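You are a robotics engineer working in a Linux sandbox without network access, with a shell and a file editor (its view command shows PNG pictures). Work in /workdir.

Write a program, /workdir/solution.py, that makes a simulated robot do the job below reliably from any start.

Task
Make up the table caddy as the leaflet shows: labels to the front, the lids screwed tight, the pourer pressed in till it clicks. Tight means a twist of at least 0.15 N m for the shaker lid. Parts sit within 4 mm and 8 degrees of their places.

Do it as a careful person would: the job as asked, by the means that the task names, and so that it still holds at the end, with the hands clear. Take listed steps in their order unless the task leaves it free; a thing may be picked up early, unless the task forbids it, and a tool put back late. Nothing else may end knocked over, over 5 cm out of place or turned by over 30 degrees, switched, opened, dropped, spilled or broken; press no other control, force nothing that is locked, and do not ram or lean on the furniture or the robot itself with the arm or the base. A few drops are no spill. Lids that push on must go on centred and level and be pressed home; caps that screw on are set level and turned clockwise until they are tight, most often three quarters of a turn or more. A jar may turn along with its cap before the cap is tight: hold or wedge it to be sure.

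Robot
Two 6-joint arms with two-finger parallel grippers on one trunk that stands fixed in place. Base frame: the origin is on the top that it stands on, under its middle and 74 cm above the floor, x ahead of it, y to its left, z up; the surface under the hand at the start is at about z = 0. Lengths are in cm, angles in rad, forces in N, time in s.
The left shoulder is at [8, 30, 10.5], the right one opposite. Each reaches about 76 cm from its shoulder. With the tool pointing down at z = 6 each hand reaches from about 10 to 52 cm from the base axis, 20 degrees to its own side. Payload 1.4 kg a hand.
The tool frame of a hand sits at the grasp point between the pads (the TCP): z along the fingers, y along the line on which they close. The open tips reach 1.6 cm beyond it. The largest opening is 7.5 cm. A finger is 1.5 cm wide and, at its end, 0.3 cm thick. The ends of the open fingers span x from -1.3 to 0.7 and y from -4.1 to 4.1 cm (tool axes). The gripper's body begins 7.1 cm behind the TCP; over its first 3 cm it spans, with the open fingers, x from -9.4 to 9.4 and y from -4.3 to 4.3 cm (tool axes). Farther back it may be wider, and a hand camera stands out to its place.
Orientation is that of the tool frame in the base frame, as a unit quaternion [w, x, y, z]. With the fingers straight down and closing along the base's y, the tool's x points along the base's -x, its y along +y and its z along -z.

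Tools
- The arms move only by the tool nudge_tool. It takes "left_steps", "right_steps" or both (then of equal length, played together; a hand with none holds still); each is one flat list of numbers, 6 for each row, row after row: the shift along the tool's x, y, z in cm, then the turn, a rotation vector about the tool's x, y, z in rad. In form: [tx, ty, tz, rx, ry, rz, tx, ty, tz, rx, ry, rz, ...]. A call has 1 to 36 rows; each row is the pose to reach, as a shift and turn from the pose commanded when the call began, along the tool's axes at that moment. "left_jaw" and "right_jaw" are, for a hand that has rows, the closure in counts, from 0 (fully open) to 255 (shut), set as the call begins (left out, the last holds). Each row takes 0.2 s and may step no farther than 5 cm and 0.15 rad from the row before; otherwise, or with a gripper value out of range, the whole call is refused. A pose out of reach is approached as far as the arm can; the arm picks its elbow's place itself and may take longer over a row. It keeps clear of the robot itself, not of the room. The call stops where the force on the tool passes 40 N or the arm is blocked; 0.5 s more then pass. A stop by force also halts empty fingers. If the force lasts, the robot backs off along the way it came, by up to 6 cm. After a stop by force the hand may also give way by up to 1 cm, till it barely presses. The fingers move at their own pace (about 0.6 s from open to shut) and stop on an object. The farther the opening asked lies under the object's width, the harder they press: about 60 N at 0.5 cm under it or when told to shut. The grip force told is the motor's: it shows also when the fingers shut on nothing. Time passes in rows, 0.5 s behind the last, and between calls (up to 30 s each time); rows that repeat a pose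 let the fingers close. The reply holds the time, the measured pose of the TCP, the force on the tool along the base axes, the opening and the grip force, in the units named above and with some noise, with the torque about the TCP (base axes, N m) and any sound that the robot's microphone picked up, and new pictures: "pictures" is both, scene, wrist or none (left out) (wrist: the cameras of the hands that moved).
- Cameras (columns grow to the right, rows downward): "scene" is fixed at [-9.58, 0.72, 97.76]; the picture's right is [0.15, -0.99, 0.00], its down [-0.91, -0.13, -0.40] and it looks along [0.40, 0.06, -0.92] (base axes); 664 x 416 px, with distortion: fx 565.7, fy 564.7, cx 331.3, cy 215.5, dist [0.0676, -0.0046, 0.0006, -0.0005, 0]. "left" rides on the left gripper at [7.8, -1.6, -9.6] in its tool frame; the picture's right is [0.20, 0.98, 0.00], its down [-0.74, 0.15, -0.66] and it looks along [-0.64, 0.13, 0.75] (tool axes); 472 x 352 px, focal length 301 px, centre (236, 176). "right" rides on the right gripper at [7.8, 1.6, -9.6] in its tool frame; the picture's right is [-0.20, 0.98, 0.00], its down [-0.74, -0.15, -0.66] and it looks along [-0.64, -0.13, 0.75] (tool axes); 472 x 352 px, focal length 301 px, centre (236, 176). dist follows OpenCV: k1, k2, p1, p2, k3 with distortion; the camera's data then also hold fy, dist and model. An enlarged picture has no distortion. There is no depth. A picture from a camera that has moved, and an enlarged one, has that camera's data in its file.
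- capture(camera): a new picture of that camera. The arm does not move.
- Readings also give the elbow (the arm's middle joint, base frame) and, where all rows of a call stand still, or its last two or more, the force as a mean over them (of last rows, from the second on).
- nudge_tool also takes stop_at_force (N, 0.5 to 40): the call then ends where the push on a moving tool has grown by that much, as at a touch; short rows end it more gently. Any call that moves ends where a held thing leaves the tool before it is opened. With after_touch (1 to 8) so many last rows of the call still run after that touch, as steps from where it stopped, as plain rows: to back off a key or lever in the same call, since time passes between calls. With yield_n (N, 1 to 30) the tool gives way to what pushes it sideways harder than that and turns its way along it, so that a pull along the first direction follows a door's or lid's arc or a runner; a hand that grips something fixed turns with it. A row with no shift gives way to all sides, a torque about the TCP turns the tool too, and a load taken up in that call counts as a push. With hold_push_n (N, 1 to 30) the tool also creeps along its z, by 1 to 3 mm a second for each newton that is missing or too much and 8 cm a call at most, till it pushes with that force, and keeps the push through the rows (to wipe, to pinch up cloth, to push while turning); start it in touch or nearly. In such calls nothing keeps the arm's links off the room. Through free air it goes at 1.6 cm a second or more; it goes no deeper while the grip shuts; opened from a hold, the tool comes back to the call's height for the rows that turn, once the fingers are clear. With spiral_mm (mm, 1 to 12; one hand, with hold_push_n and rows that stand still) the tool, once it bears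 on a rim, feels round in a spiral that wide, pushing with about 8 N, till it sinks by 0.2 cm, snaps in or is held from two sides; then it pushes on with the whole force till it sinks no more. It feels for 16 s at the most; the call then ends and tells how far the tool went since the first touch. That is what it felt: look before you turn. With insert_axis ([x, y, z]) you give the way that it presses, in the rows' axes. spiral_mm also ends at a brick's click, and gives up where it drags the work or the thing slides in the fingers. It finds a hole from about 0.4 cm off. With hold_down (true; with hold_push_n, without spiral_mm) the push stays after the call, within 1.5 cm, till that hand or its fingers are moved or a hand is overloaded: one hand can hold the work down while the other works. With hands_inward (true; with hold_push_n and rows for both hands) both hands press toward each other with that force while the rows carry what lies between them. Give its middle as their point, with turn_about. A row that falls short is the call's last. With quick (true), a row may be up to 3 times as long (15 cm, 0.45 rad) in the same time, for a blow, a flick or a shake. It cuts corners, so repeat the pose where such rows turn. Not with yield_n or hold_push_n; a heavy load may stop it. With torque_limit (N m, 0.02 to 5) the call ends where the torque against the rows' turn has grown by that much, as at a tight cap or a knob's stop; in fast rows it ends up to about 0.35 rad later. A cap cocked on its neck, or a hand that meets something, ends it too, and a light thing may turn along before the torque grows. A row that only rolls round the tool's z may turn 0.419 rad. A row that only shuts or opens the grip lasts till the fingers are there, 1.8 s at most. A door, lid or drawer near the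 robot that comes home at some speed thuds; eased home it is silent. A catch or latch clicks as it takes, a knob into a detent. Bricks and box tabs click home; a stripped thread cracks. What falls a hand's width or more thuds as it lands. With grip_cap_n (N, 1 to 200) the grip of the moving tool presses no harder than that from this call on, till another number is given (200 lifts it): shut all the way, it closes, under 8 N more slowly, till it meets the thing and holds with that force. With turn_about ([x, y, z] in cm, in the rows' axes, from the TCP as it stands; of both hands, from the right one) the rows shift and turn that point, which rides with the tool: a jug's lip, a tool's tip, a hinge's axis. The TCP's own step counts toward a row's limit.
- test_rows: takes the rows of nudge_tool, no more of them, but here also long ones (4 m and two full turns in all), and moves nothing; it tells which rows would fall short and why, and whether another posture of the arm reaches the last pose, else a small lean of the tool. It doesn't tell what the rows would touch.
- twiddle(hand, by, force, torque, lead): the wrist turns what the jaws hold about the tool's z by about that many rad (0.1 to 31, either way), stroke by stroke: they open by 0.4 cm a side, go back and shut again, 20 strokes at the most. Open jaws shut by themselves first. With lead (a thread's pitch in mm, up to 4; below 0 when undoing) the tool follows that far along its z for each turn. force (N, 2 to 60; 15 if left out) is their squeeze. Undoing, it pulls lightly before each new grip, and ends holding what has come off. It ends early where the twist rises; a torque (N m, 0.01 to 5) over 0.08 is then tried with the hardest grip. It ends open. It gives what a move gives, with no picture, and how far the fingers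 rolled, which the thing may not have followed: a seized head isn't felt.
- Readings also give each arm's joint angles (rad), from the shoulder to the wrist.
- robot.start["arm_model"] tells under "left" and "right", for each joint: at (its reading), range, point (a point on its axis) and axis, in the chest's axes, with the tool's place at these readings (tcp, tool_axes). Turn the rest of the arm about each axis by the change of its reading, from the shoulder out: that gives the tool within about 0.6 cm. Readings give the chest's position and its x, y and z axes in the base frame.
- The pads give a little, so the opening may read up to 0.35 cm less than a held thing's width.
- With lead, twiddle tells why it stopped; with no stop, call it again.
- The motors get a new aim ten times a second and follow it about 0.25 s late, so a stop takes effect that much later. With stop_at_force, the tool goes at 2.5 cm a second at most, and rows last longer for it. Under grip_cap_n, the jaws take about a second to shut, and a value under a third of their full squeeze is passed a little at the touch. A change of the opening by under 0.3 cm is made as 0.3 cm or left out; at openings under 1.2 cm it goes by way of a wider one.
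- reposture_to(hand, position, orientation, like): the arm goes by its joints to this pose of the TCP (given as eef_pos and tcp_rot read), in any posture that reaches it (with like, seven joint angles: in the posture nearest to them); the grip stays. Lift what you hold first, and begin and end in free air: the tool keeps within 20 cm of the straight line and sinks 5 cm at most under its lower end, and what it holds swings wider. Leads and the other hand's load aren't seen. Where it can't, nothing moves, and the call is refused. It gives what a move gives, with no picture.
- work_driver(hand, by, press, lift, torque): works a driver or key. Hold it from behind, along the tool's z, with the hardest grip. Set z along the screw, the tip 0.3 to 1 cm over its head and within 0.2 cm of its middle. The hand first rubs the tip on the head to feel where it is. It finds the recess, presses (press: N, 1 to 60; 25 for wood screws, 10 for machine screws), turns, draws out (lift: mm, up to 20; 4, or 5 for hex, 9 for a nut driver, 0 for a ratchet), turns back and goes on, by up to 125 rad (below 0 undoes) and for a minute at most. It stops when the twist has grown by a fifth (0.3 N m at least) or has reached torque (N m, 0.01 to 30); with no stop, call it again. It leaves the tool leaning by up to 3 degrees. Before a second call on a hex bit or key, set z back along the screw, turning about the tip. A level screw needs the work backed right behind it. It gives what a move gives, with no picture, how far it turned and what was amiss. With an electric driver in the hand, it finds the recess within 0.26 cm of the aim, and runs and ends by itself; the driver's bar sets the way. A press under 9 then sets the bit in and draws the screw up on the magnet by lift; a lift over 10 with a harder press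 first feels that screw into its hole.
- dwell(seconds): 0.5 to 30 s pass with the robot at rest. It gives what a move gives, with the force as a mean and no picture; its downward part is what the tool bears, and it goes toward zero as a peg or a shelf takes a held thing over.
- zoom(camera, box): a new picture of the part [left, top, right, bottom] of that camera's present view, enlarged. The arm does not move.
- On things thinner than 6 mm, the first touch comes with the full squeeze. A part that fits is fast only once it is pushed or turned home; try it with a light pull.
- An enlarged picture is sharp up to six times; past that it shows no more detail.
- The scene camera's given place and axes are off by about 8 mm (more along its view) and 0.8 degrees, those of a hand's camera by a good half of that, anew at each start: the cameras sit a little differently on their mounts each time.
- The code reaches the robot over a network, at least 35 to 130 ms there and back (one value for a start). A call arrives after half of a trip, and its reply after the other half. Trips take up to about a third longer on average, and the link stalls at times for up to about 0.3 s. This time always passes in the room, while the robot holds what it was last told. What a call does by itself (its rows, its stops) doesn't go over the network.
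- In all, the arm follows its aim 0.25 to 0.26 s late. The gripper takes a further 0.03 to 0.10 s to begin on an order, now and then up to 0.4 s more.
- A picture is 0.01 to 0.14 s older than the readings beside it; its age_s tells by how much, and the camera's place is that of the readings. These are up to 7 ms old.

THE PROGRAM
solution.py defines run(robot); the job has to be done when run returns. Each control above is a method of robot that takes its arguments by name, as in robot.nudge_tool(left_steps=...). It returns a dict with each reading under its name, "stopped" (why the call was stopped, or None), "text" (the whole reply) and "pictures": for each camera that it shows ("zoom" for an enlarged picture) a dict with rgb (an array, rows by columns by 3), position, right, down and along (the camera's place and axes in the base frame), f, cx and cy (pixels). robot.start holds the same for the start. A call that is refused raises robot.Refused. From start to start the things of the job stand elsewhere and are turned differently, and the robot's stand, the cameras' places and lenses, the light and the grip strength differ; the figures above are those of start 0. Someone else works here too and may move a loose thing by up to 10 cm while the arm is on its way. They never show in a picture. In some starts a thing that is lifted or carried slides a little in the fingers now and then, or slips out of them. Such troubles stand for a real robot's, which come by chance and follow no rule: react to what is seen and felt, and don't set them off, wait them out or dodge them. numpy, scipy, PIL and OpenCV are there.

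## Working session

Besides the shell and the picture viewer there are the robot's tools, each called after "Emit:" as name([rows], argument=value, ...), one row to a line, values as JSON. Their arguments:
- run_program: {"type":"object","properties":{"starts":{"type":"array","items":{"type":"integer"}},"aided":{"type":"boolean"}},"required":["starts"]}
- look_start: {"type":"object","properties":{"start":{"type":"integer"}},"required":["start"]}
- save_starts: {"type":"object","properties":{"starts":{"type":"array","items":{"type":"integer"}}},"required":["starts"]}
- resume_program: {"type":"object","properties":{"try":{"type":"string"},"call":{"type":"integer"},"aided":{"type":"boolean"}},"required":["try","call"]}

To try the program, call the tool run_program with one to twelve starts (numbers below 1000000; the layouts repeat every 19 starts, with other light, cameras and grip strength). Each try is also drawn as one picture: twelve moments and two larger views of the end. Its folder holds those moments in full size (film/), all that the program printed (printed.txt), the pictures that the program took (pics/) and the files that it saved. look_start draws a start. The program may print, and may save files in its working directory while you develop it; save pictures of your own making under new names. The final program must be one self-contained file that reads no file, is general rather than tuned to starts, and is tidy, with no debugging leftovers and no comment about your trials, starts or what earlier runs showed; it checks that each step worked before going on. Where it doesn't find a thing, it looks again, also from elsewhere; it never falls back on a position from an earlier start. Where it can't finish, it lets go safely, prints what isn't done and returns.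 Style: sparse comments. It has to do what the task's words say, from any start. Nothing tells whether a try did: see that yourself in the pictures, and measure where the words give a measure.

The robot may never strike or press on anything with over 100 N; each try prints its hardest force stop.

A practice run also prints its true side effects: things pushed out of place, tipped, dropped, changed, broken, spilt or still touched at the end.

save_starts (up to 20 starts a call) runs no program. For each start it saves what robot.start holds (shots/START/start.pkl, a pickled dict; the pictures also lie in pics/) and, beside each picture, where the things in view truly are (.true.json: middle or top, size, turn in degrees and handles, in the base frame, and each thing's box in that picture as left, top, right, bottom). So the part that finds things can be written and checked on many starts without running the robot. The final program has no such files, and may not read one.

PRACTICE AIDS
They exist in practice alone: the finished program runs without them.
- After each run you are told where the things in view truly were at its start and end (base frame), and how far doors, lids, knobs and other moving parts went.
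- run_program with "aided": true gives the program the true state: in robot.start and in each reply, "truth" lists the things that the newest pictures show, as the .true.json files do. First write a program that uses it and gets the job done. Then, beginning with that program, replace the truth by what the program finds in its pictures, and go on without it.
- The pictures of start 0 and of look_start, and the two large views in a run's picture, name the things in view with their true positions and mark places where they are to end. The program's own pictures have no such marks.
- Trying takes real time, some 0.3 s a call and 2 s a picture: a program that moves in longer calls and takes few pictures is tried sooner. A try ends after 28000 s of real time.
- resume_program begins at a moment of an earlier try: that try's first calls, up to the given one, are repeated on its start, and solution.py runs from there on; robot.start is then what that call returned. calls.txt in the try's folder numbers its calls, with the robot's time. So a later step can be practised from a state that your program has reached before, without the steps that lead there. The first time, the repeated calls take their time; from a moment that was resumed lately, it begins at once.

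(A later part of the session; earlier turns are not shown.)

View /workdir/v/a.png

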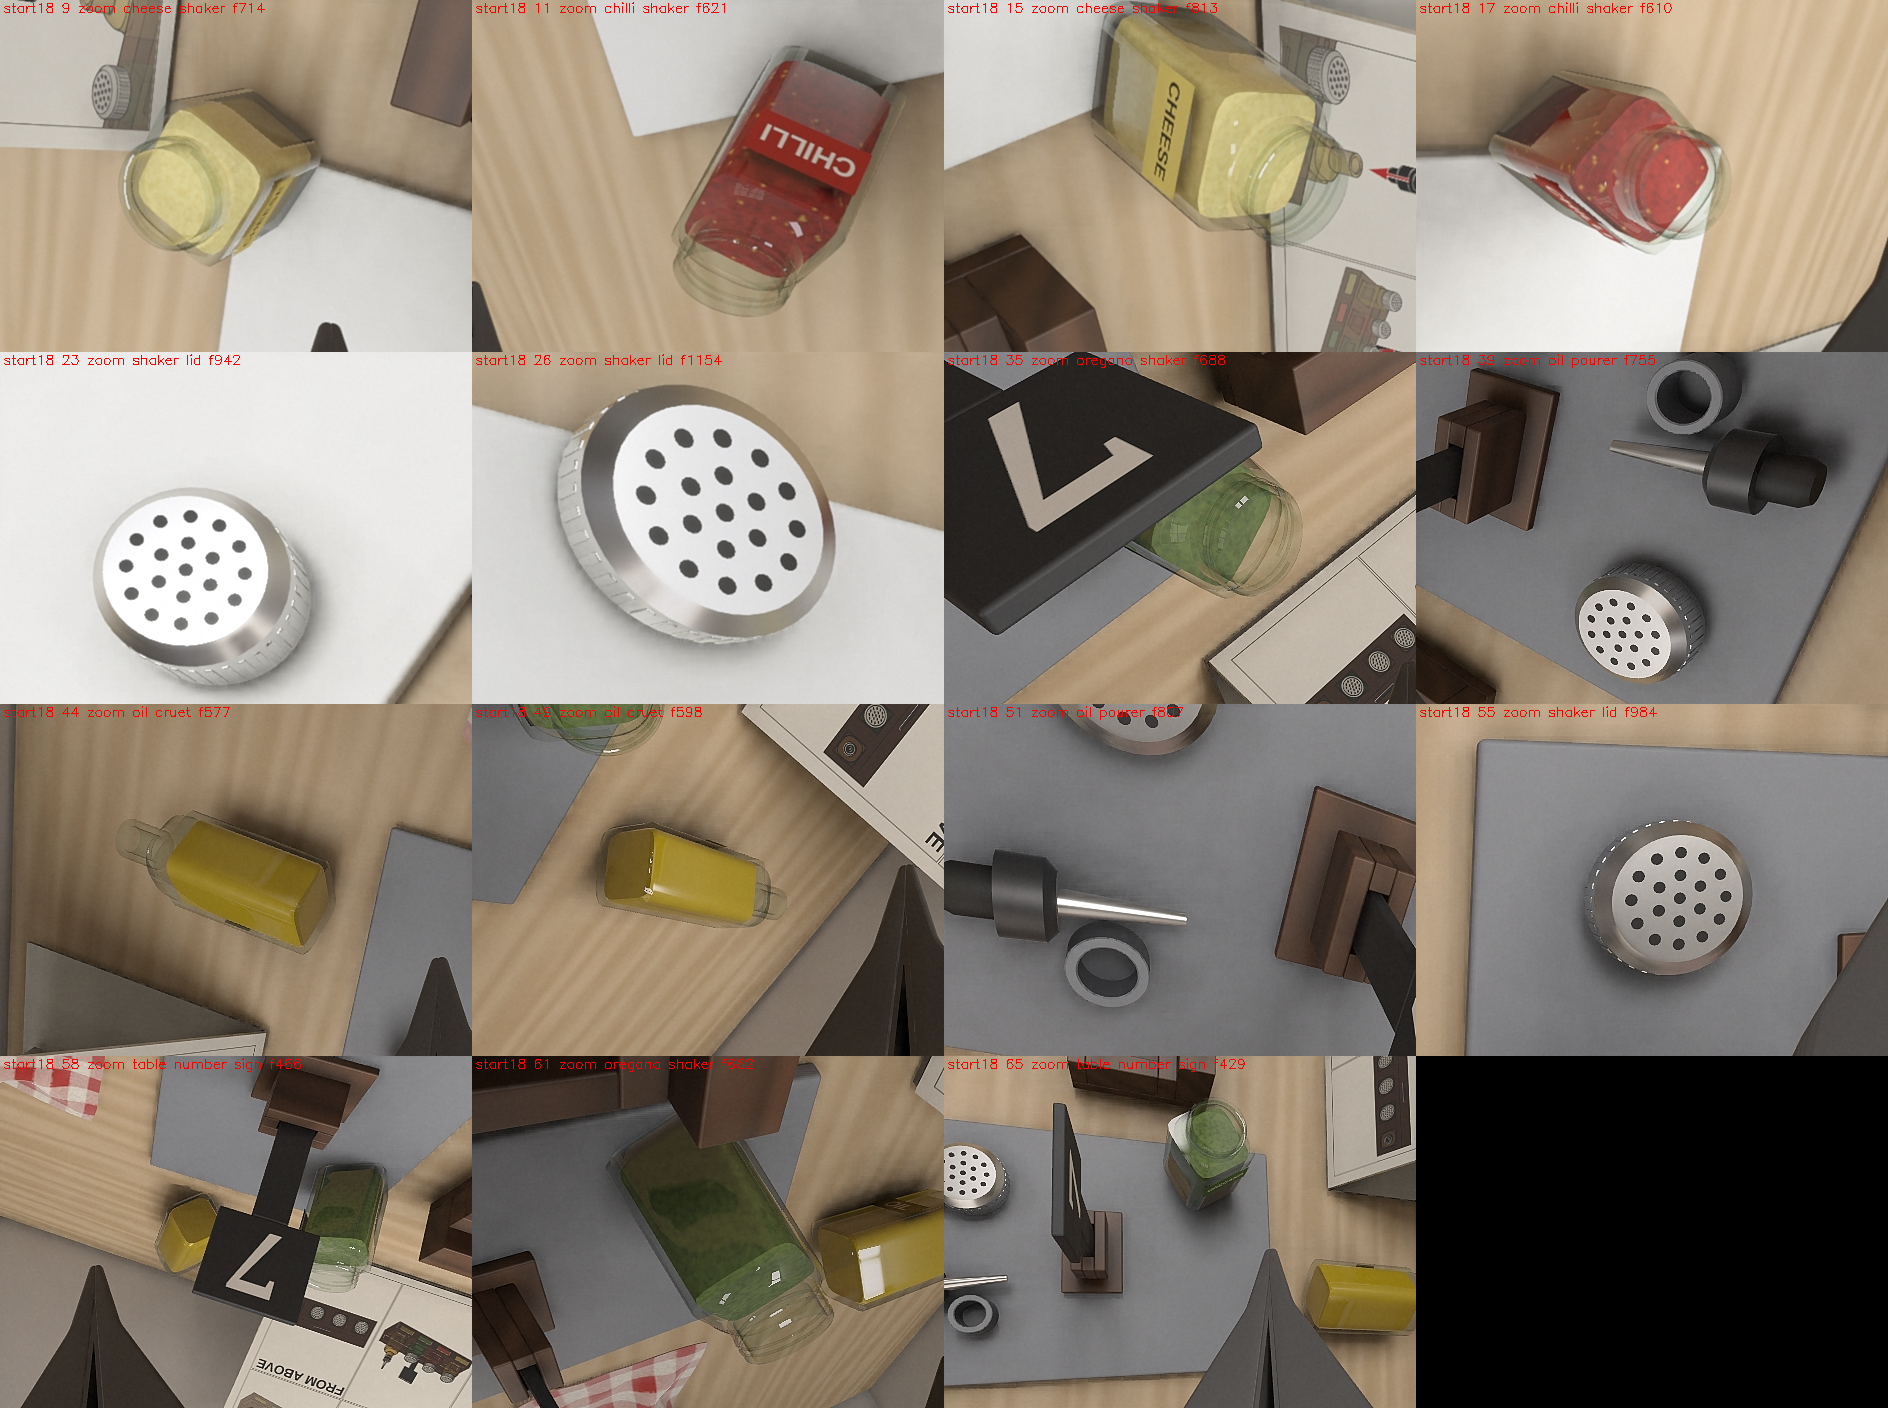

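View /workdir/v/b.png

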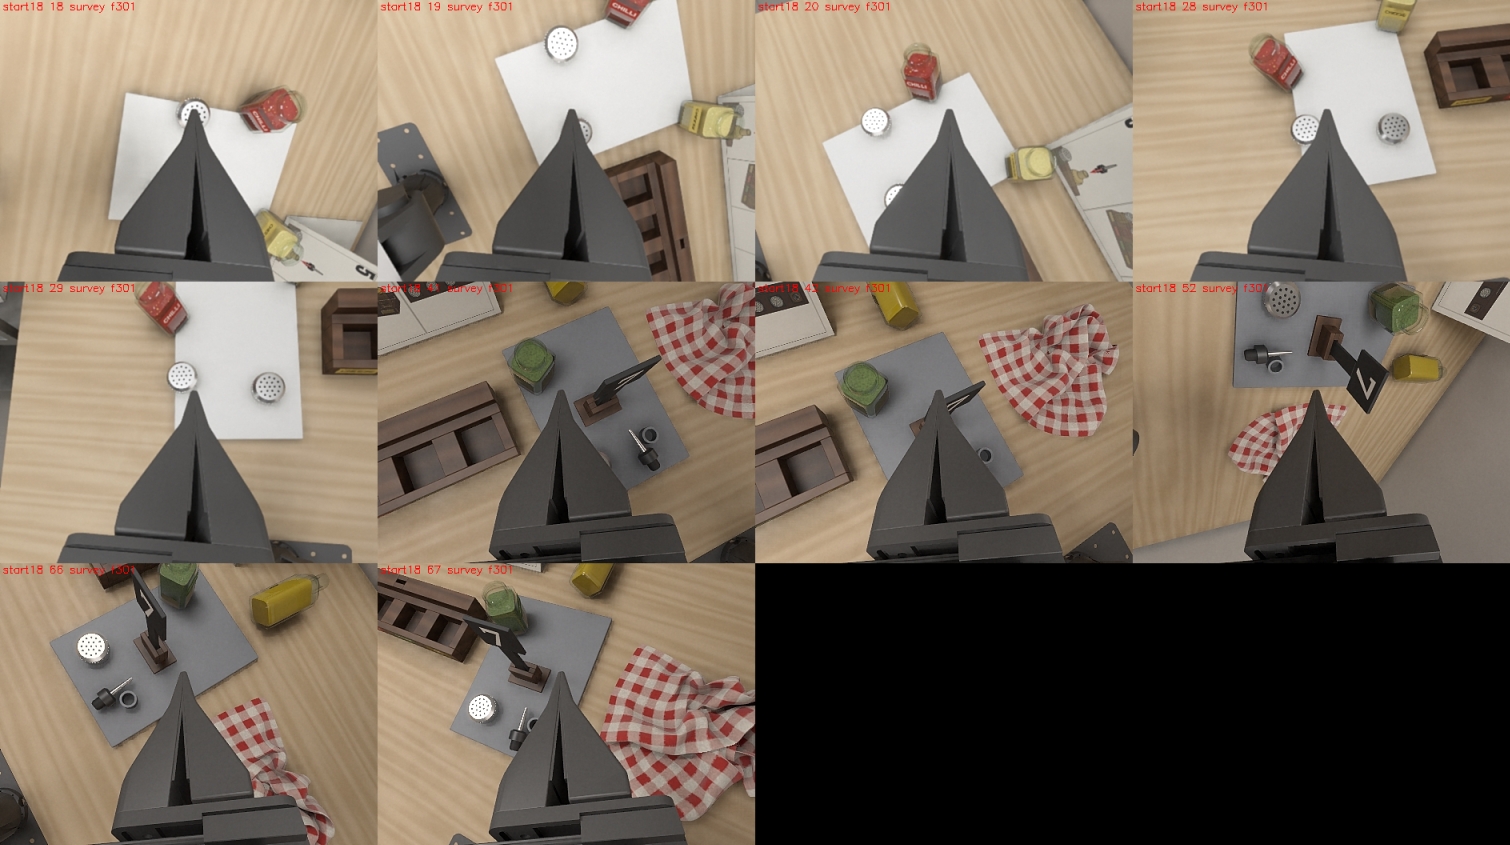

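Emit:
run_program(starts=[0,1,3,5,6,7,9,10,11,12,15,17], aided=true)

```text
start 0: the program ran to its end; ended at 193 s after 150 calls; force stops 0; side effects: none; picture: runs/007_start0/film.png
truly, at the start (base frame, cm): cheese shaker middle [36.9, 29.6, 4.9], turned 37.0 degrees; chilli shaker middle [18.9, 28.4, 4.9], turned -161.0 degrees; oregano shaker middle [36.6, -16.8, 4.9], turned 167.0 degrees; oil cruet middle [44.6, -26.4, 7.1], turned 28.0 degrees; table number sign middle [31.5, -25.0, 8.4], turned -90.0 degrees; shaker lid middle [24.0, 21.4, 1.6], turned 1.0 degrees; shaker lid middle [25.7, 35.2, 1.7], turned -90.0 degrees; shaker lid middle [23.7, -20.5, 1.7], turned -90.0 degrees; oil pourer middle [24.2, -29.5, 4.1], turned -90.0 degrees; white parts board middle [31.7, 31.0, 0.4], turned -90.0 degrees; sign rest middle [31.2, -25.0, 2.6], turned -90.0 degrees; grey parts board middle [31.7, -25.0, 1.1], turned -90.0 degrees; caddy leaflet middle [57.2, 15.5, 13.3], turned -91.0 degrees; napkin middle [31.2, -52.1, 1.6], its own corners [[35.2, -55.3, 0.1], [30.0, -61.2, 1.6], [20.8, -49.1, 0.1], [41.0, -39.5, 0.1]], 34% lying open; table caddy middle [32.7, 3.0, 2.5], turned -90.0 degrees
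truly, at the end (base frame, cm): cheese shaker middle [36.9, 29.6, 4.9], turned 37.0 degrees; chilli shaker middle [18.9, 28.4, 4.9], turned -161.0 degrees; oregano shaker middle [36.6, -16.8, 4.9], turned 167.0 degrees; oil cruet middle [44.6, -26.4, 7.1], turned 28.0 degrees; table number sign middle [31.5, -25.0, 8.4], turned -90.0 degrees; shaker lid middle [24.0, 21.4, 1.6], turned 1.0 degrees; shaker lid middle [25.7, 35.2, 1.7], turned -90.0 degrees; shaker lid middle [23.7, -20.5, 1.7], turned -90.0 degrees; oil pourer middle [24.2, -29.5, 4.1], turned -90.0 degrees; napkin middle [31.2, -52.1, 1.6], its own corners [[35.2, -55.3, 0.1], [30.0, -61.2, 1.6], [20.8, -49.1, 0.1], [41.0, -39.5, 0.1]], 34% lying open; white parts board middle [31.7, 31.0, 0.4], turned -90.0 degrees; sign rest middle [31.2, -25.0, 2.6], turned -90.0 degrees; grey parts board middle [31.7, -25.0, 1.1], turned -90.0 degrees

start 1: the program ran to its end; ended at 191 s after 152 calls; force stops 0; side effects: none; picture: runs/007_start1/film.png
truly, at the start (base frame, cm): cheese shaker middle [26.4, 19.4, 4.9], turned -176.0 degrees; chilli shaker middle [39.9, 33.1, 4.9], turned -164.0 degrees; oregano shaker middle [46.9, -24.6, 4.9], turned -38.0 degrees; oil cruet middle [57.9, -28.6, 2.3], turned -117.0 degrees; table number sign middle [36.0, -29.7, 8.4], turned -90.0 degrees; shaker lid middle [34.1, 22.0, 1.7], turned -6.0 degrees; shaker lid middle [32.1, 34.2, 1.7], turned -148.0 degrees; shaker lid middle [28.5, -25.2, 1.7], turned -90.0 degrees; oil pourer middle [29.0, -34.2, 4.1], turned -90.0 degrees; sign rest middle [36.0, -29.7, 2.6], turned -90.0 degrees; white parts board middle [37.3, 27.8, 0.4], turned -82.0 degrees; grey parts board middle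 [36.5, -29.8, 1.1], turned -90.0 degrees; napkin middle [36.2, -57.1, 1.6], its own corners [[40.2, -60.3, 0.1], [35.0, -66.2, 1.6], [25.8, -54.1, 0.1], [46.0, -44.5, 0.1]], 34% lying open; table caddy middle [37.7, -2.0, 2.5], turned -90.0 degrees; caddy leaflet middle [63.2, -2.0, 13.3], turned -90.0 degrees
truly, at the end (base frame, cm): cheese shaker middle [26.4, 19.4, 4.9], turned -176.0 degrees; chilli shaker middle [39.9, 33.1, 4.9], turned -164.0 degrees; oregano shaker middle [46.9, -24.6, 4.9], turned -38.0 degrees; oil cruet middle [57.9, -28.6, 2.3], turned -117.0 degrees; shaker lid middle [34.1, 22.0, 1.7], turned -6.0 degrees; shaker lid middle [32.1, 34.2, 1.7], turned -148.0 degrees; napkin middle [36.2, -57.1, 1.6], its own corners [[40.2, -60.3, 0.1], [35.0, -66.2, 1.6], [25.8, -54.1, 0.1], [46.0, -44.5, 0.1]], 34% lying open; grey parts board middle [36.5, -29.8, 1.1], turned -90.0 degrees; white parts board middle [37.3, 27.8, 0.4], turned -82.0 degrees

start 3: the program ran to its end; ended at 189 s after 154 calls; force stops 0; side effects: none; picture: runs/007_start3/film.png
truly, at the start (base frame, cm): cheese shaker middle [34.8, 29.0, 4.9], turned -148.0 degrees; chilli shaker middle [32.6, 36.9, 4.9], turned -71.0 degrees; oregano shaker middle [31.7, -27.8, 4.9], turned 75.0 degrees; oil cruet middle [41.6, -38.6, 2.3], turned -1.0 degrees; table number sign middle [31.2, -20.0, 8.4], turned -90.0 degrees; shaker lid middle [23.9, 33.6, 1.7], turned -124.0 degrees; shaker lid middle [25.7, 40.2, 1.7], turned -90.0 degrees; shaker lid middle [23.7, -15.5, 1.7], turned -90.0 degrees; oil pourer middle [24.2, -24.5, 4.1], turned -90.0 degrees; white parts board middle [31.7, 36.0, 0.4], turned -90.0 degrees; sign rest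 middle [31.2, -20.0, 2.6], turned -90.0 degrees; grey parts board middle [31.7, -20.0, 1.1], turned -90.0 degrees; napkin middle [31.2, -47.1, 1.6], its own corners [[35.2, -50.3, 0.1], [30.0, -56.2, 1.6], [20.8, -44.1, 0.1], [41.0, -34.5, 0.0]], 34% lying open; table caddy middle [32.7, 8.0, 2.5], turned -90.0 degrees; caddy leaflet middle [56.7, 4.6, 13.3], turned -90.0 degrees
truly, at the end (base frame, cm): cheese shaker middle [34.8, 29.0, 4.9], turned -148.0 degrees; chilli shaker middle [32.6, 36.9, 4.9], turned -71.0 degrees; oregano shaker middle [31.7, -27.8, 4.9], turned 75.0 degrees; oil cruet middle [41.6, -38.6, 2.3], turned -1.0 degrees; table number sign middle [31.2, -20.0, 8.4], turned -90.0 degrees; shaker lid middle [23.9, 33.6, 1.7], turned -124.0 degrees; shaker lid middle [25.7, 40.2, 1.7], turned -90.0 degrees; shaker lid middle [23.7, -15.5, 1.7], turned -90.0 degrees; oil pourer middle [24.2, -24.5, 4.1], turned -90.0 degrees; napkin middle [31.2, -47.1, 1.6], its own corners [[35.2, -50.3, 0.1], [30.0, -56.2, 1.6], [20.8, -44.1, 0.1], [41.0, -34.5, 0.0]], 34% lying open; white parts board middle [31.7, 36.0, 0.4], turned -90.0 degrees; sign rest middle [31.2, -20.0, 2.6], turned -90.0 degrees; grey parts board middle [31.7, -20.0, 1.1], turned -90.0 degrees

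start 5: the program ran to its end; ended at 182 s after 154 calls; force stops 0; side effects: none; picture: runs/007_start5/film.png
truly, at the start (base frame, cm): cheese shaker middle [44.3, 18.2, 4.9], turned 5.0 degrees; chilli shaker middle [42.8, 31.9, 4.9], turned 84.0 degrees; oregano shaker middle [47.8, -21.9, 4.9], turned 103.0 degrees; oil cruet middle [45.6, -30.9, 7.1], turned -15.0 degrees; table number sign middle [36.1, -29.2, 8.4], turned -87.0 degrees; shaker lid middle [30.2, 21.9, 1.7], turned -93.0 degrees; shaker lid middle [31.2, 35.6, 1.6], turned -113.0 degrees; shaker lid middle [28.3, -25.2, 1.7], turned -87.0 degrees; oil pourer middle [29.5, -31.0, 2.0], turned 57.0 degrees; sign rest middle [36.1, -29.2, 2.6], turned -87.0 degrees; grey parts board middle [36.6, -29.2, 1.1], turned -87.0 degrees; white parts board middle [36.4, 25.7, 0.4], turned -93.0 degrees; table caddy middle [37.7, -2.0, 2.5], turned -90.0 degrees; napkin middle [36.2, -57.1, 1.6], its own corners [[40.2, -60.3, 0.1], [35.0, -66.2, 1.6], [25.8, -54.1, 0.1], [46.0, -44.5, 0.1]], 34% lying open; caddy leaflet middle [61.8, -2.2, 13.3], turned -90.0 degrees
truly, at the end (base frame, cm): cheese shaker middle [44.3, 18.2, 4.9], turned 5.0 degrees; chilli shaker middle [42.8, 31.9, 4.9], turned 84.0 degrees; oregano shaker middle [47.8, -21.9, 4.9], turned 103.0 degrees; oil cruet middle [45.6, -30.9, 7.1], turned -15.0 degrees; table number sign middle [36.1, -29.2, 8.4], turned -87.0 degrees; shaker lid middle [30.2, 21.9, 1.7], turned -93.0 degrees; shaker lid middle [28.3, -25.2, 1.7], turned -87.0 degrees; oil pourer middle [29.5, -31.0, 2.0], turned 57.0 degrees; napkin middle [36.2, -57.1, 1.6], its own corners [[40.2, -60.3, 0.1], [35.0, -66.2, 1.6],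 [25.8, -54.1, 0.1], [46.0, -44.5, 0.1]], 34% lying open; sign rest middle [36.1, -29.2, 2.6], turned -87.0 degrees; grey parts board middle [36.6, -29.2, 1.1], turned -87.0 degrees; white parts board middle [36.4, 25.7, 0.4], turned -93.0 degrees

start 6: the program ran to its end; ended at 189 s after 153 calls; force stops 0; side effects: none; picture: runs/007_start6/film.png
truly, at the start (base frame, cm): cheese shaker middle [42.7, 20.1, 4.9], turned -135.0 degrees; chilli shaker middle [32.4, 24.4, 4.9], turned 120.0 degrees; oregano shaker middle [50.9, -28.1, 2.3], turned 12.0 degrees; oil cruet middle [42.3, -46.7, 2.3], turned -159.0 degrees; table number sign middle [30.6, -29.4, 8.4], turned -84.0 degrees; shaker lid middle [25.7, 21.8, 1.7], turned -90.0 degrees; shaker lid middle [27.2, 33.8, 1.7], turned -75.0 degrees; shaker lid middle [22.9, -25.4, 1.7], turned -86.0 degrees; oil pourer middle [24.1, -34.4, 4.1], turned -86.0 degrees; sign rest middle [30.8, -29.4, 2.6], turned -84.0 degrees; white parts board middle [31.7, 26.0, 0.4], turned -90.0 degrees; grey parts board middle [31.2, -29.3, 1.1], turned -86.0 degrees; table caddy middle [32.7, -2.0, 2.5], turned -90.0 degrees; napkin middle [31.2, -57.1, 1.6], its own corners [[35.2, -60.3, 0.1], [30.0, -66.2, 1.7], [20.8, -54.1, 0.1], [41.0, -44.4, 0.0]], 34% lying open; caddy leaflet middle [58.2, -2.0, 13.3], turned -90.0 degrees
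truly, at the end (base frame, cm): cheese shaker middle [42.7, 20.1, 4.9], turned -135.0 degrees; oregano shaker middle [50.9, -28.1, 2.3], turned 12.0 degrees; oil cruet middle [42.3, -46.7, 2.3], turned -159.0 degrees; table number sign middle [30.6, -29.4, 8.4], turned -84.0 degrees; shaker lid middle [25.7, 21.8, 1.7], turned -90.0 degrees; shaker lid middle [27.2, 33.8, 1.7], turned -75.0 degrees; shaker lid middle [22.9, -25.4, 1.7], turned -86.0 degrees; oil pourer middle [24.1, -34.4, 4.1], turned -86.0 degrees; napkin middle [31.2, -57.1, 1.6], its own corners [[35.2, -60.3, 0.1], [30.0, -66.2, 1.7], [20.8, -54.1, 0.1], [41.0, -44.4, 0.0]], 34% lying open; sign rest middle [30.8, -29.4, 2.6], turned -84.0 degrees; grey parts board middle [31.2, -29.3, 1.1], turned -86.0 degrees; white parts board middle [31.7, 26.0, 0.4], turned -90.0 degrees

start 7: the program ran to its end; ended at 181 s after 152 calls; force stops 0; side effects: none; picture: runs/007_start7/film.png
truly, at the start (base frame, cm): cheese shaker middle [38.0, 21.1, 4.9], turned 85.0 degrees; chilli shaker middle [48.2, 33.2, 4.9], turned -173.0 degrees; oregano shaker middle [44.8, -22.6, 4.9], turned -175.0 degrees; oil cruet middle [57.9, -42.3, 2.3], turned -22.0 degrees; table number sign middle [36.6, -30.8, 8.4], turned -93.0 degrees; shaker lid middle [29.9, 21.4, 1.7], turned -94.0 degrees; shaker lid middle [30.4, 29.8, 1.7], turned -94.0 degrees; shaker lid middle [29.4, -25.9, 1.7], turned -93.0 degrees; oil pourer middle [29.4, -35.0, 4.1], turned -93.0 degrees; sign rest middle [36.6, -30.8, 2.6], turned -93.0 degrees; grey parts board middle [37.1, -30.8, 1.1], turned -93.0 degrees; white parts board middle [36.1, 25.2, 0.4], turned -94.0 degrees; napkin middle [36.2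, -57.1, 1.6], its own corners [[40.2, -60.3, 0.1], [35.0, -66.2, 1.6], [25.8, -54.1, 0.1], [46.0, -44.5, 0.1]], 34% lying open; table caddy middle [37.7, -2.0, 2.5], turned -90.0 degrees; caddy leaflet middle [63.0, 2.5, 13.3], turned -90.0 degrees
truly, at the end (base frame, cm): cheese shaker middle [38.0, 21.1, 4.9], turned 85.0 degrees; chilli shaker middle [48.2, 33.2, 4.9], turned -173.0 degrees; oregano shaker middle [44.8, -22.6, 4.9], turned -175.0 degrees; oil cruet middle [57.9, -42.3, 2.3], turned -22.0 degrees; table number sign middle [36.6, -30.8, 8.4], turned -93.0 degrees; shaker lid middle [29.9, 21.4, 1.7], turned -94.0 degrees; shaker lid middle [30.4, 29.8, 1.7], turned -94.0 degrees; shaker lid middle [29.4, -25.9, 1.7], turned -93.0 degrees; oil pourer middle [29.4, -35.0, 4.1], turned -93.0 degrees; napkin middle [36.2, -57.1, 1.6], its own corners [[40.2, -60.3, 0.1], [35.0, -66.2, 1.6], [25.8, -54.1, 0.1], [46.0, -44.5, 0.1]], 34% lying open; sign rest middle [36.6, -30.8, 2.6], turned -93.0 degrees; grey parts board middle [37.1, -30.8, 1.1], turned -93.0 degrees; white parts board middle [36.1, 25.2, 0.4], turned -94.0 degrees

start 9: the program ran to its end; ended at 182 s after 154 calls; force stops 0; side effects: none; picture: runs/007_start9/film.png
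truly, at the start (base frame, cm): cheese shaker middle [40.8, 27.6, 4.9], turned -71.0 degrees; chilli shaker middle [55.7, 39.5, 2.3], turned 67.0 degrees; oregano shaker middle [46.4, -15.8, 4.9], turned -94.0 degrees; oil cruet middle [37.8, -12.4, 7.1], turned -149.0 degrees; table number sign middle [36.2, -20.0, 8.4], turned -90.0 degrees; shaker lid middle [30.0, 43.2, 1.7], turned 47.0 degrees; shaker lid middle [28.0, -13.4, 1.7], turned 52.0 degrees; oil pourer middle [29.2, -24.5, 4.1], turned -90.0 degrees; white parts board middle [36.7, 36.0, 0.4], turned -90.0 degrees; sign rest middle [36.2, -20.0, 2.6], turned -90.0 degrees; grey parts board middle [36.7, -20.0, 1.1], turned -90.0 degrees; napkin middle [36.2, -47.1, 1.6], its own corners [[40.2, -50.3, 0.1], [35.0, -56.2, 1.6], [25.8, -44.1, 0.1], [46.0, -34.5, 0.1]], 34% lying open; table caddy middle [37.7, 8.0, 2.5], turned -90.0 degrees; caddy leaflet middle [62.5, 8.4, 13.3], turned -91.0 degrees
truly, at the end (base frame, cm): cheese shaker middle [40.8, 27.6, 4.9], turned -71.0 degrees; chilli shaker middle [55.7, 39.5, 2.3], turned 67.0 degrees; oregano shaker middle [46.4, -15.8, 4.9], turned -94.0 degrees; oil cruet middle [37.8, -12.4, 7.1], turned -149.0 degrees; table number sign middle [36.2, -20.0, 8.4], turned -90.0 degrees; shaker lid middle [31.3, 29.1, 1.7], turned -104.0 degrees; shaker lid middle [30.0, 43.2, 1.7], turned 47.0 degrees; shaker lid middle [28.0, -13.4, 1.7], turned 52.0 degrees; oil pourer middle [29.2, -24.5, 4.1], turned -90.0 degrees; napkin middle [36.2, -47.1, 1.6], its own corners [[40.2, -50.3, 0.1], [35.0, -56.2, 1.6], [25.8, -44.1, 0.1], [46.0, -34.5, 0.1]], 34% lying open; white parts board middle [36.7, 36.0, 0.4], turned -90.0 degrees; sign rest middle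 [36.2, -20.0, 2.6], turned -90.0 degrees; grey parts board middle [36.7, -20.0, 1.1], turned -90.0 degrees

start 10: the program ran to its end; ended at 204 s after 153 calls; force stops 0; side effects: none; picture: runs/007_start10/film.png
truly, at the start (base frame, cm): cheese shaker middle [37.8, 25.3, 4.9], turned 87.0 degrees; chilli shaker middle [42.2, 46.1, 2.3], turned 29.0 degrees; oregano shaker middle [45.7, -24.4, 4.9], turned 177.0 degrees; oil cruet middle [38.7, -32.4, 7.1], turned 136.0 degrees; table number sign middle [32.9, -24.8, 8.4], turned -85.0 degrees; shaker lid middle [29.0, 24.4, 1.7], turned -173.0 degrees; shaker lid middle [31.0, 31.2, 1.7], turned 14.0 degrees; oil pourer middle [26.4, -30.0, 4.1], turned -85.0 degrees; white parts board middle [36.7, 31.0, 0.4], turned -90.0 degrees; sign rest middle [32.9, -24.8, 2.6], turned -85.0 degrees; grey parts board middle [33.4, -24.8, 1.1], turned -85.0 degrees; table caddy middle [37.7, 3.0, 2.5], turned -90.0 degrees; caddy leaflet middle [62.0, 8.7, 13.3], turned -89.0 degrees; napkin middle [36.2, -52.1, 1.6], its own corners [[40.2, -55.3, 0.1], [35.0, -61.2, 1.6], [25.8, -49.1, 0.1], [46.0, -39.5, 0.1]], 34% lying open
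truly, at the end (base frame, cm): cheese shaker middle [37.8, 25.3, 4.9], turned 87.0 degrees; chilli shaker middle [42.2, 46.1, 2.3], turned 29.0 degrees; oregano shaker middle [45.7, -24.4, 4.9], turned 177.0 degrees; table number sign middle [32.9, -24.8, 8.4], turned -85.0 degrees; shaker lid middle [29.0, 24.4, 1.7], turned -173.0 degrees; shaker lid middle [31.0, 31.2, 1.7], turned 14.0 degrees; oil pourer middle [26.4, -30.0, 4.1], turned -85.0 degrees; napkin middle [36.2, -52.1, 1.6], its own corners [[40.2, -55.3, 0.1], [35.0, -61.2, 1.6], [25.8, -49.1, 0.1], [46.0, -39.5, 0.1]], 34% lying open; white parts board middle [36.7, 31.0, 0.4], turned -90.0 degrees; grey parts board middle [33.4, -24.8, 1.1], turned -85.0 degrees

start 11: the program ran to its end; ended at 205 s after 154 calls; force stops 0; side effects: none; picture: runs/007_start11/film.png
truly, at the start (base frame, cm): cheese shaker middle [41.2, 22.3, 4.9], turned -177.0 degrees; chilli shaker middle [40.1, 36.4, 4.7], turned 141.0 degrees; oregano shaker middle [46.3, -23.0, 4.9], turned -22.0 degrees; oil cruet middle [36.1, -50.0, 2.4], turned -77.0 degrees; table number sign middle [35.7, -30.1, 8.4], turned -88.0 degrees; shaker lid middle [30.7, 30.2, 1.7], turned -90.0 degrees; shaker lid middle [28.1, -25.9, 1.7], turned -88.0 degrees; oil pourer middle [28.9, -34.8, 4.1], turned -88.0 degrees; sign rest middle [35.7, -30.1, 2.6], turned -88.0 degrees; white parts board middle [36.7, 26.0, 0.4], turned -90.0 degrees; grey parts board middle [36.2, -30.0, 1.1], turned -88.0 degrees; table caddy middle [37.7, -2.0, 2.5], turned -90.0 degrees; napkin middle [36.1, -57.5, 1.4], its own corners [[40.2, -60.4, 0.1], [35.0, -66.6, 1.7], [25.7, -54.1, 0.1], [46.0, -44.4, 0.1]],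 35% lying open; caddy leaflet middle [62.2, -4.9, 13.3], turned -90.0 degrees
truly, at the end (base frame, cm): cheese shaker middle [41.2, 22.3, 4.9], turned -177.0 degrees; chilli shaker middle [40.1, 36.4, 4.7], turned 141.0 degrees; oregano shaker middle [46.3, -23.0, 4.9], turned -22.0 degrees; oil cruet middle [36.1, -50.0, 2.4], turned -77.0 degrees; table number sign middle [35.7, -30.1, 8.4], turned -88.0 degrees; shaker lid middle [31.8, 21.5, 1.7], turned -123.0 degrees; shaker lid middle [30.7, 30.2, 1.7], turned -90.0 degrees; shaker lid middle [28.1, -25.9, 1.7], turned -88.0 degrees; oil pourer middle [28.9, -34.8, 4.1], turned -88.0 degrees; napkin middle [36.1, -57.5, 1.4], its own corners [[40.2, -60.4, 0.1], [35.0, -66.6, 1.7], [25.7, -54.1, 0.1], [46.0, -44.4, 0.1]], 35% lying open; sign rest middle [35.7, -30.1, 2.6], turned -88.0 degrees; grey parts board middle [36.2, -30.0, 1.1], turned -88.0 degrees; white parts board middle [36.7, 26.0, 0.4], turned -90.0 degrees

start 12: the program ran to its end; ended at 196 s after 156 calls; force stops 0; side effects: none; picture: runs/007_start12/film.png
truly, at the start (base frame, cm): cheese shaker middle [56.3, 39.5, 2.3], turned -92.0 degrees; chilli shaker middle [41.8, 34.1, 4.9], turned -47.0 degrees; oregano shaker middle [45.3, -22.2, 4.9], turned 85.0 degrees; oil cruet middle [56.8, -31.0, 3.0], turned -90.0 degrees; table number sign middle [35.7, -24.0, 8.4], turned -93.0 degrees; shaker lid middle [30.7, 26.8, 1.7], turned -90.0 degrees; shaker lid middle [30.7, 35.2, 1.7], turned -90.0 degrees; shaker lid middle [29.2, -20.9, 1.7], turned -99.0 degrees; oil pourer middle [28.5, -28.1, 4.1], turned -93.0 degrees; white parts board middle [36.7, 31.0, 0.4], turned -90.0 degrees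; sign rest middle [35.7, -24.0, 2.6], turned -93.0 degrees; grey parts board middle [36.2, -24.0, 1.1], turned -93.0 degrees; napkin middle [36.2, -52.1, 1.6], its own corners [[40.2, -55.3, 0.1], [35.0, -61.2, 1.6], [25.8, -49.1, 0.1], [46.0, -39.5, 0.1]], 34% lying open; table caddy middle [37.7, 3.0, 2.5], turned -90.0 degrees; caddy leaflet middle [61.5, 5.8, 13.3], turned -90.0 degrees
truly, at the end (base frame, cm): cheese shaker middle [56.3, 39.5, 2.3], turned -92.0 degrees; chilli shaker middle [41.8, 34.1, 4.9], turned -47.0 degrees; oregano shaker middle [45.3, -22.2, 4.9], turned 85.0 degrees; oil cruet middle [56.8, -31.0, 3.0], turned -90.0 degrees; table number sign middle [35.7, -24.0, 8.4], turned -93.0 degrees; shaker lid middle [30.7, 26.8, 1.7], turned -90.0 degrees; shaker lid middle [30.7, 35.2, 1.7], turned -90.0 degrees; shaker lid middle [29.2, -20.9, 1.7], turned -99.0 degrees; napkin middle [36.2, -52.1, 1.6], its own corners [[40.2, -55.3, 0.1], [35.0, -61.2, 1.6], [25.8, -49.1, 0.1], [46.0, -39.5, 0.1]], 34% lying open; white parts board middle [36.7, 31.0, 0.4], turned -90.0 degrees; sign rest middle [35.7, -24.0, 2.6], turned -93.0 degrees; grey parts board middle [36.2, -24.0, 1.1], turned -93.0 degrees

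start 15: the program ran to its end; ended at 191 s after 155 calls; force stops 0; side effects: none; picture: runs/007_start15/film.png
truly, at the start (base frame, cm): cheese shaker middle [45.6, 8.0, 4.9], turned -20.0 degrees; chilli shaker middle [38.6, 12.7, 4.9], turned 62.0 degrees; oregano shaker middle [42.8, -30.6, 4.6], turned 90.0 degrees; oil cruet middle [38.6, -48.1, 7.1], turned -81.0 degrees; table number sign middle [32.1, -41.1, 8.4], turned -91.0 degrees; shaker lid middle [26.6, 8.7, 1.7], turned 81.0 degrees; shaker lid middle [30.1, 21.1, 1.7], turned -97.0 degrees; shaker lid middle [24.7, -36.5, 1.7], turned -91.0 degrees; oil pourer middle [23.3, -42.0, 2.0], turned -79.0 degrees; white parts board middle [35.5, 16.2, 0.4], turned -97.0 degrees; sign rest middle [32.1, -41.1, 2.6], turned -91.0 degrees; grey parts board middle [32.6, -41.2, 1.1], turned -91.0 degrees; napkin middle [36.2, -67.1, 1.6], its own corners [[40.2, -70.3, 0.1], [35.0, -76.2, 1.6], [25.8, -64.1, 0.1], [46.0, -54.5, 0.1]], 34% lying open; table caddy middle [37.7, -12.0, 2.5], turned -90.0 degrees; caddy leaflet middle [62.8, -9.4, 13.3], turned -92.0 degrees
truly, at the end (base frame, cm): cheese shaker middle [45.6, 8.0, 4.9], turned -20.0 degrees; chilli shaker middle [38.6, 12.7, 4.9], turned 62.0 degrees; oregano shaker middle [42.8, -30.6, 4.6], turned 90.0 degrees; oil cruet middle [38.6, -48.1, 7.1], turned -81.0 degrees; table number sign middle [32.1, -41.1, 8.4], turned -91.0 degrees; shaker lid middle [26.6, 8.7, 1.7], turned 81.0 degrees; shaker lid middle [30.1, 21.1, 1.7], turned -97.0 degrees; shaker lid middle [24.7, -36.5, 1.7], turned -91.0 degrees; oil pourer middle [23.3, -42.0, 2.0], turned -79.0 degrees; sign rest middle [32.1, -41.1,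 2.6], turned -91.0 degrees; grey parts board middle [32.6, -41.2, 1.1], turned -91.0 degrees; napkin middle [36.2, -67.1, 1.6], its own corners [[40.2, -70.3, 0.1], [35.0, -76.2, 1.6], [25.8, -64.1, 0.1], [46.0, -54.5, 0.1]], 34% lying open

start 17: the program ran to its end; ended at 192 s after 156 calls; force stops 0; side effects: none; picture: runs/007_start17/film.png
truly, at the start (base frame, cm): cheese shaker middle [46.9, 26.9, 4.9], turned 90.0 degrees; chilli shaker middle [41.3, 34.8, 4.9], turned -70.0 degrees; oregano shaker middle [46.2, -26.8, 4.9], turned 15.0 degrees; oil cruet middle [42.5, -37.7, 7.1], turned 98.0 degrees; table number sign middle [36.2, -30.0, 8.4], turned -90.0 degrees; shaker lid middle [30.0, 30.3, 1.7], turned -89.0 degrees; shaker lid middle [28.7, -25.5, 1.7], turned -90.0 degrees; oil pourer middle [29.2, -31.6, 2.0], turned -123.0 degrees; sign rest middle [36.2, -30.0, 2.6], turned -90.0 degrees; grey parts board middle [36.7, -30.0, 1.1], turned -90.0 degrees; white parts board middle [36.1, 26.2, 0.4], turned -89.0 degrees; napkin middle [36.2, -57.1, 1.6], its own corners [[40.2, -60.3, 0.1], [35.0, -66.2, 1.6], [25.8, -54.1, 0.1], [46.0, -44.5, 0.1]], 34% lying open; table caddy middle [37.7, -2.0, 2.5], turned -90.0 degrees; caddy leaflet middle [62.4, 0.1, 13.3], turned -88.0 degrees
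truly, at the end (base frame, cm): cheese shaker middle [46.9, 26.9, 4.9], turned 90.0 degrees; chilli shaker middle [41.3, 34.8, 4.9], turned -70.0 degrees; oregano shaker middle [46.2, -26.8, 4.9], turned 15.0 degrees; oil cruet middle [42.5, -37.7, 7.1], turned 98.0 degrees; table number sign middle [36.2, -30.0, 8.4], turned -90.0 degrees; shaker lid middle [28.6, 20.9, 1.7], turned -168.0 degrees; shaker lid middle [30.0, 30.3, 1.7], turned -89.0 degrees; shaker lid middle [28.7, -25.5, 1.7], turned -90.0 degrees; oil pourer middle [29.2, -31.6, 2.0], turned -123.0 degrees; napkin middle [36.2, -57.1, 1.6], its own corners [[40.2, -60.3, 0.1], [35.0, -66.2, 1.6], [25.8, -54.1, 0.1], [46.0, -44.5, 0.1]], 34% lying open; sign rest middle [36.2, -30.0, 2.6], turned -90.0 degrees; grey parts board middle [36.7, -30.0, 1.1], turned -90.0 degrees; white parts board middle [36.1, 26.2, 0.4], turned -89.0 degrees
```

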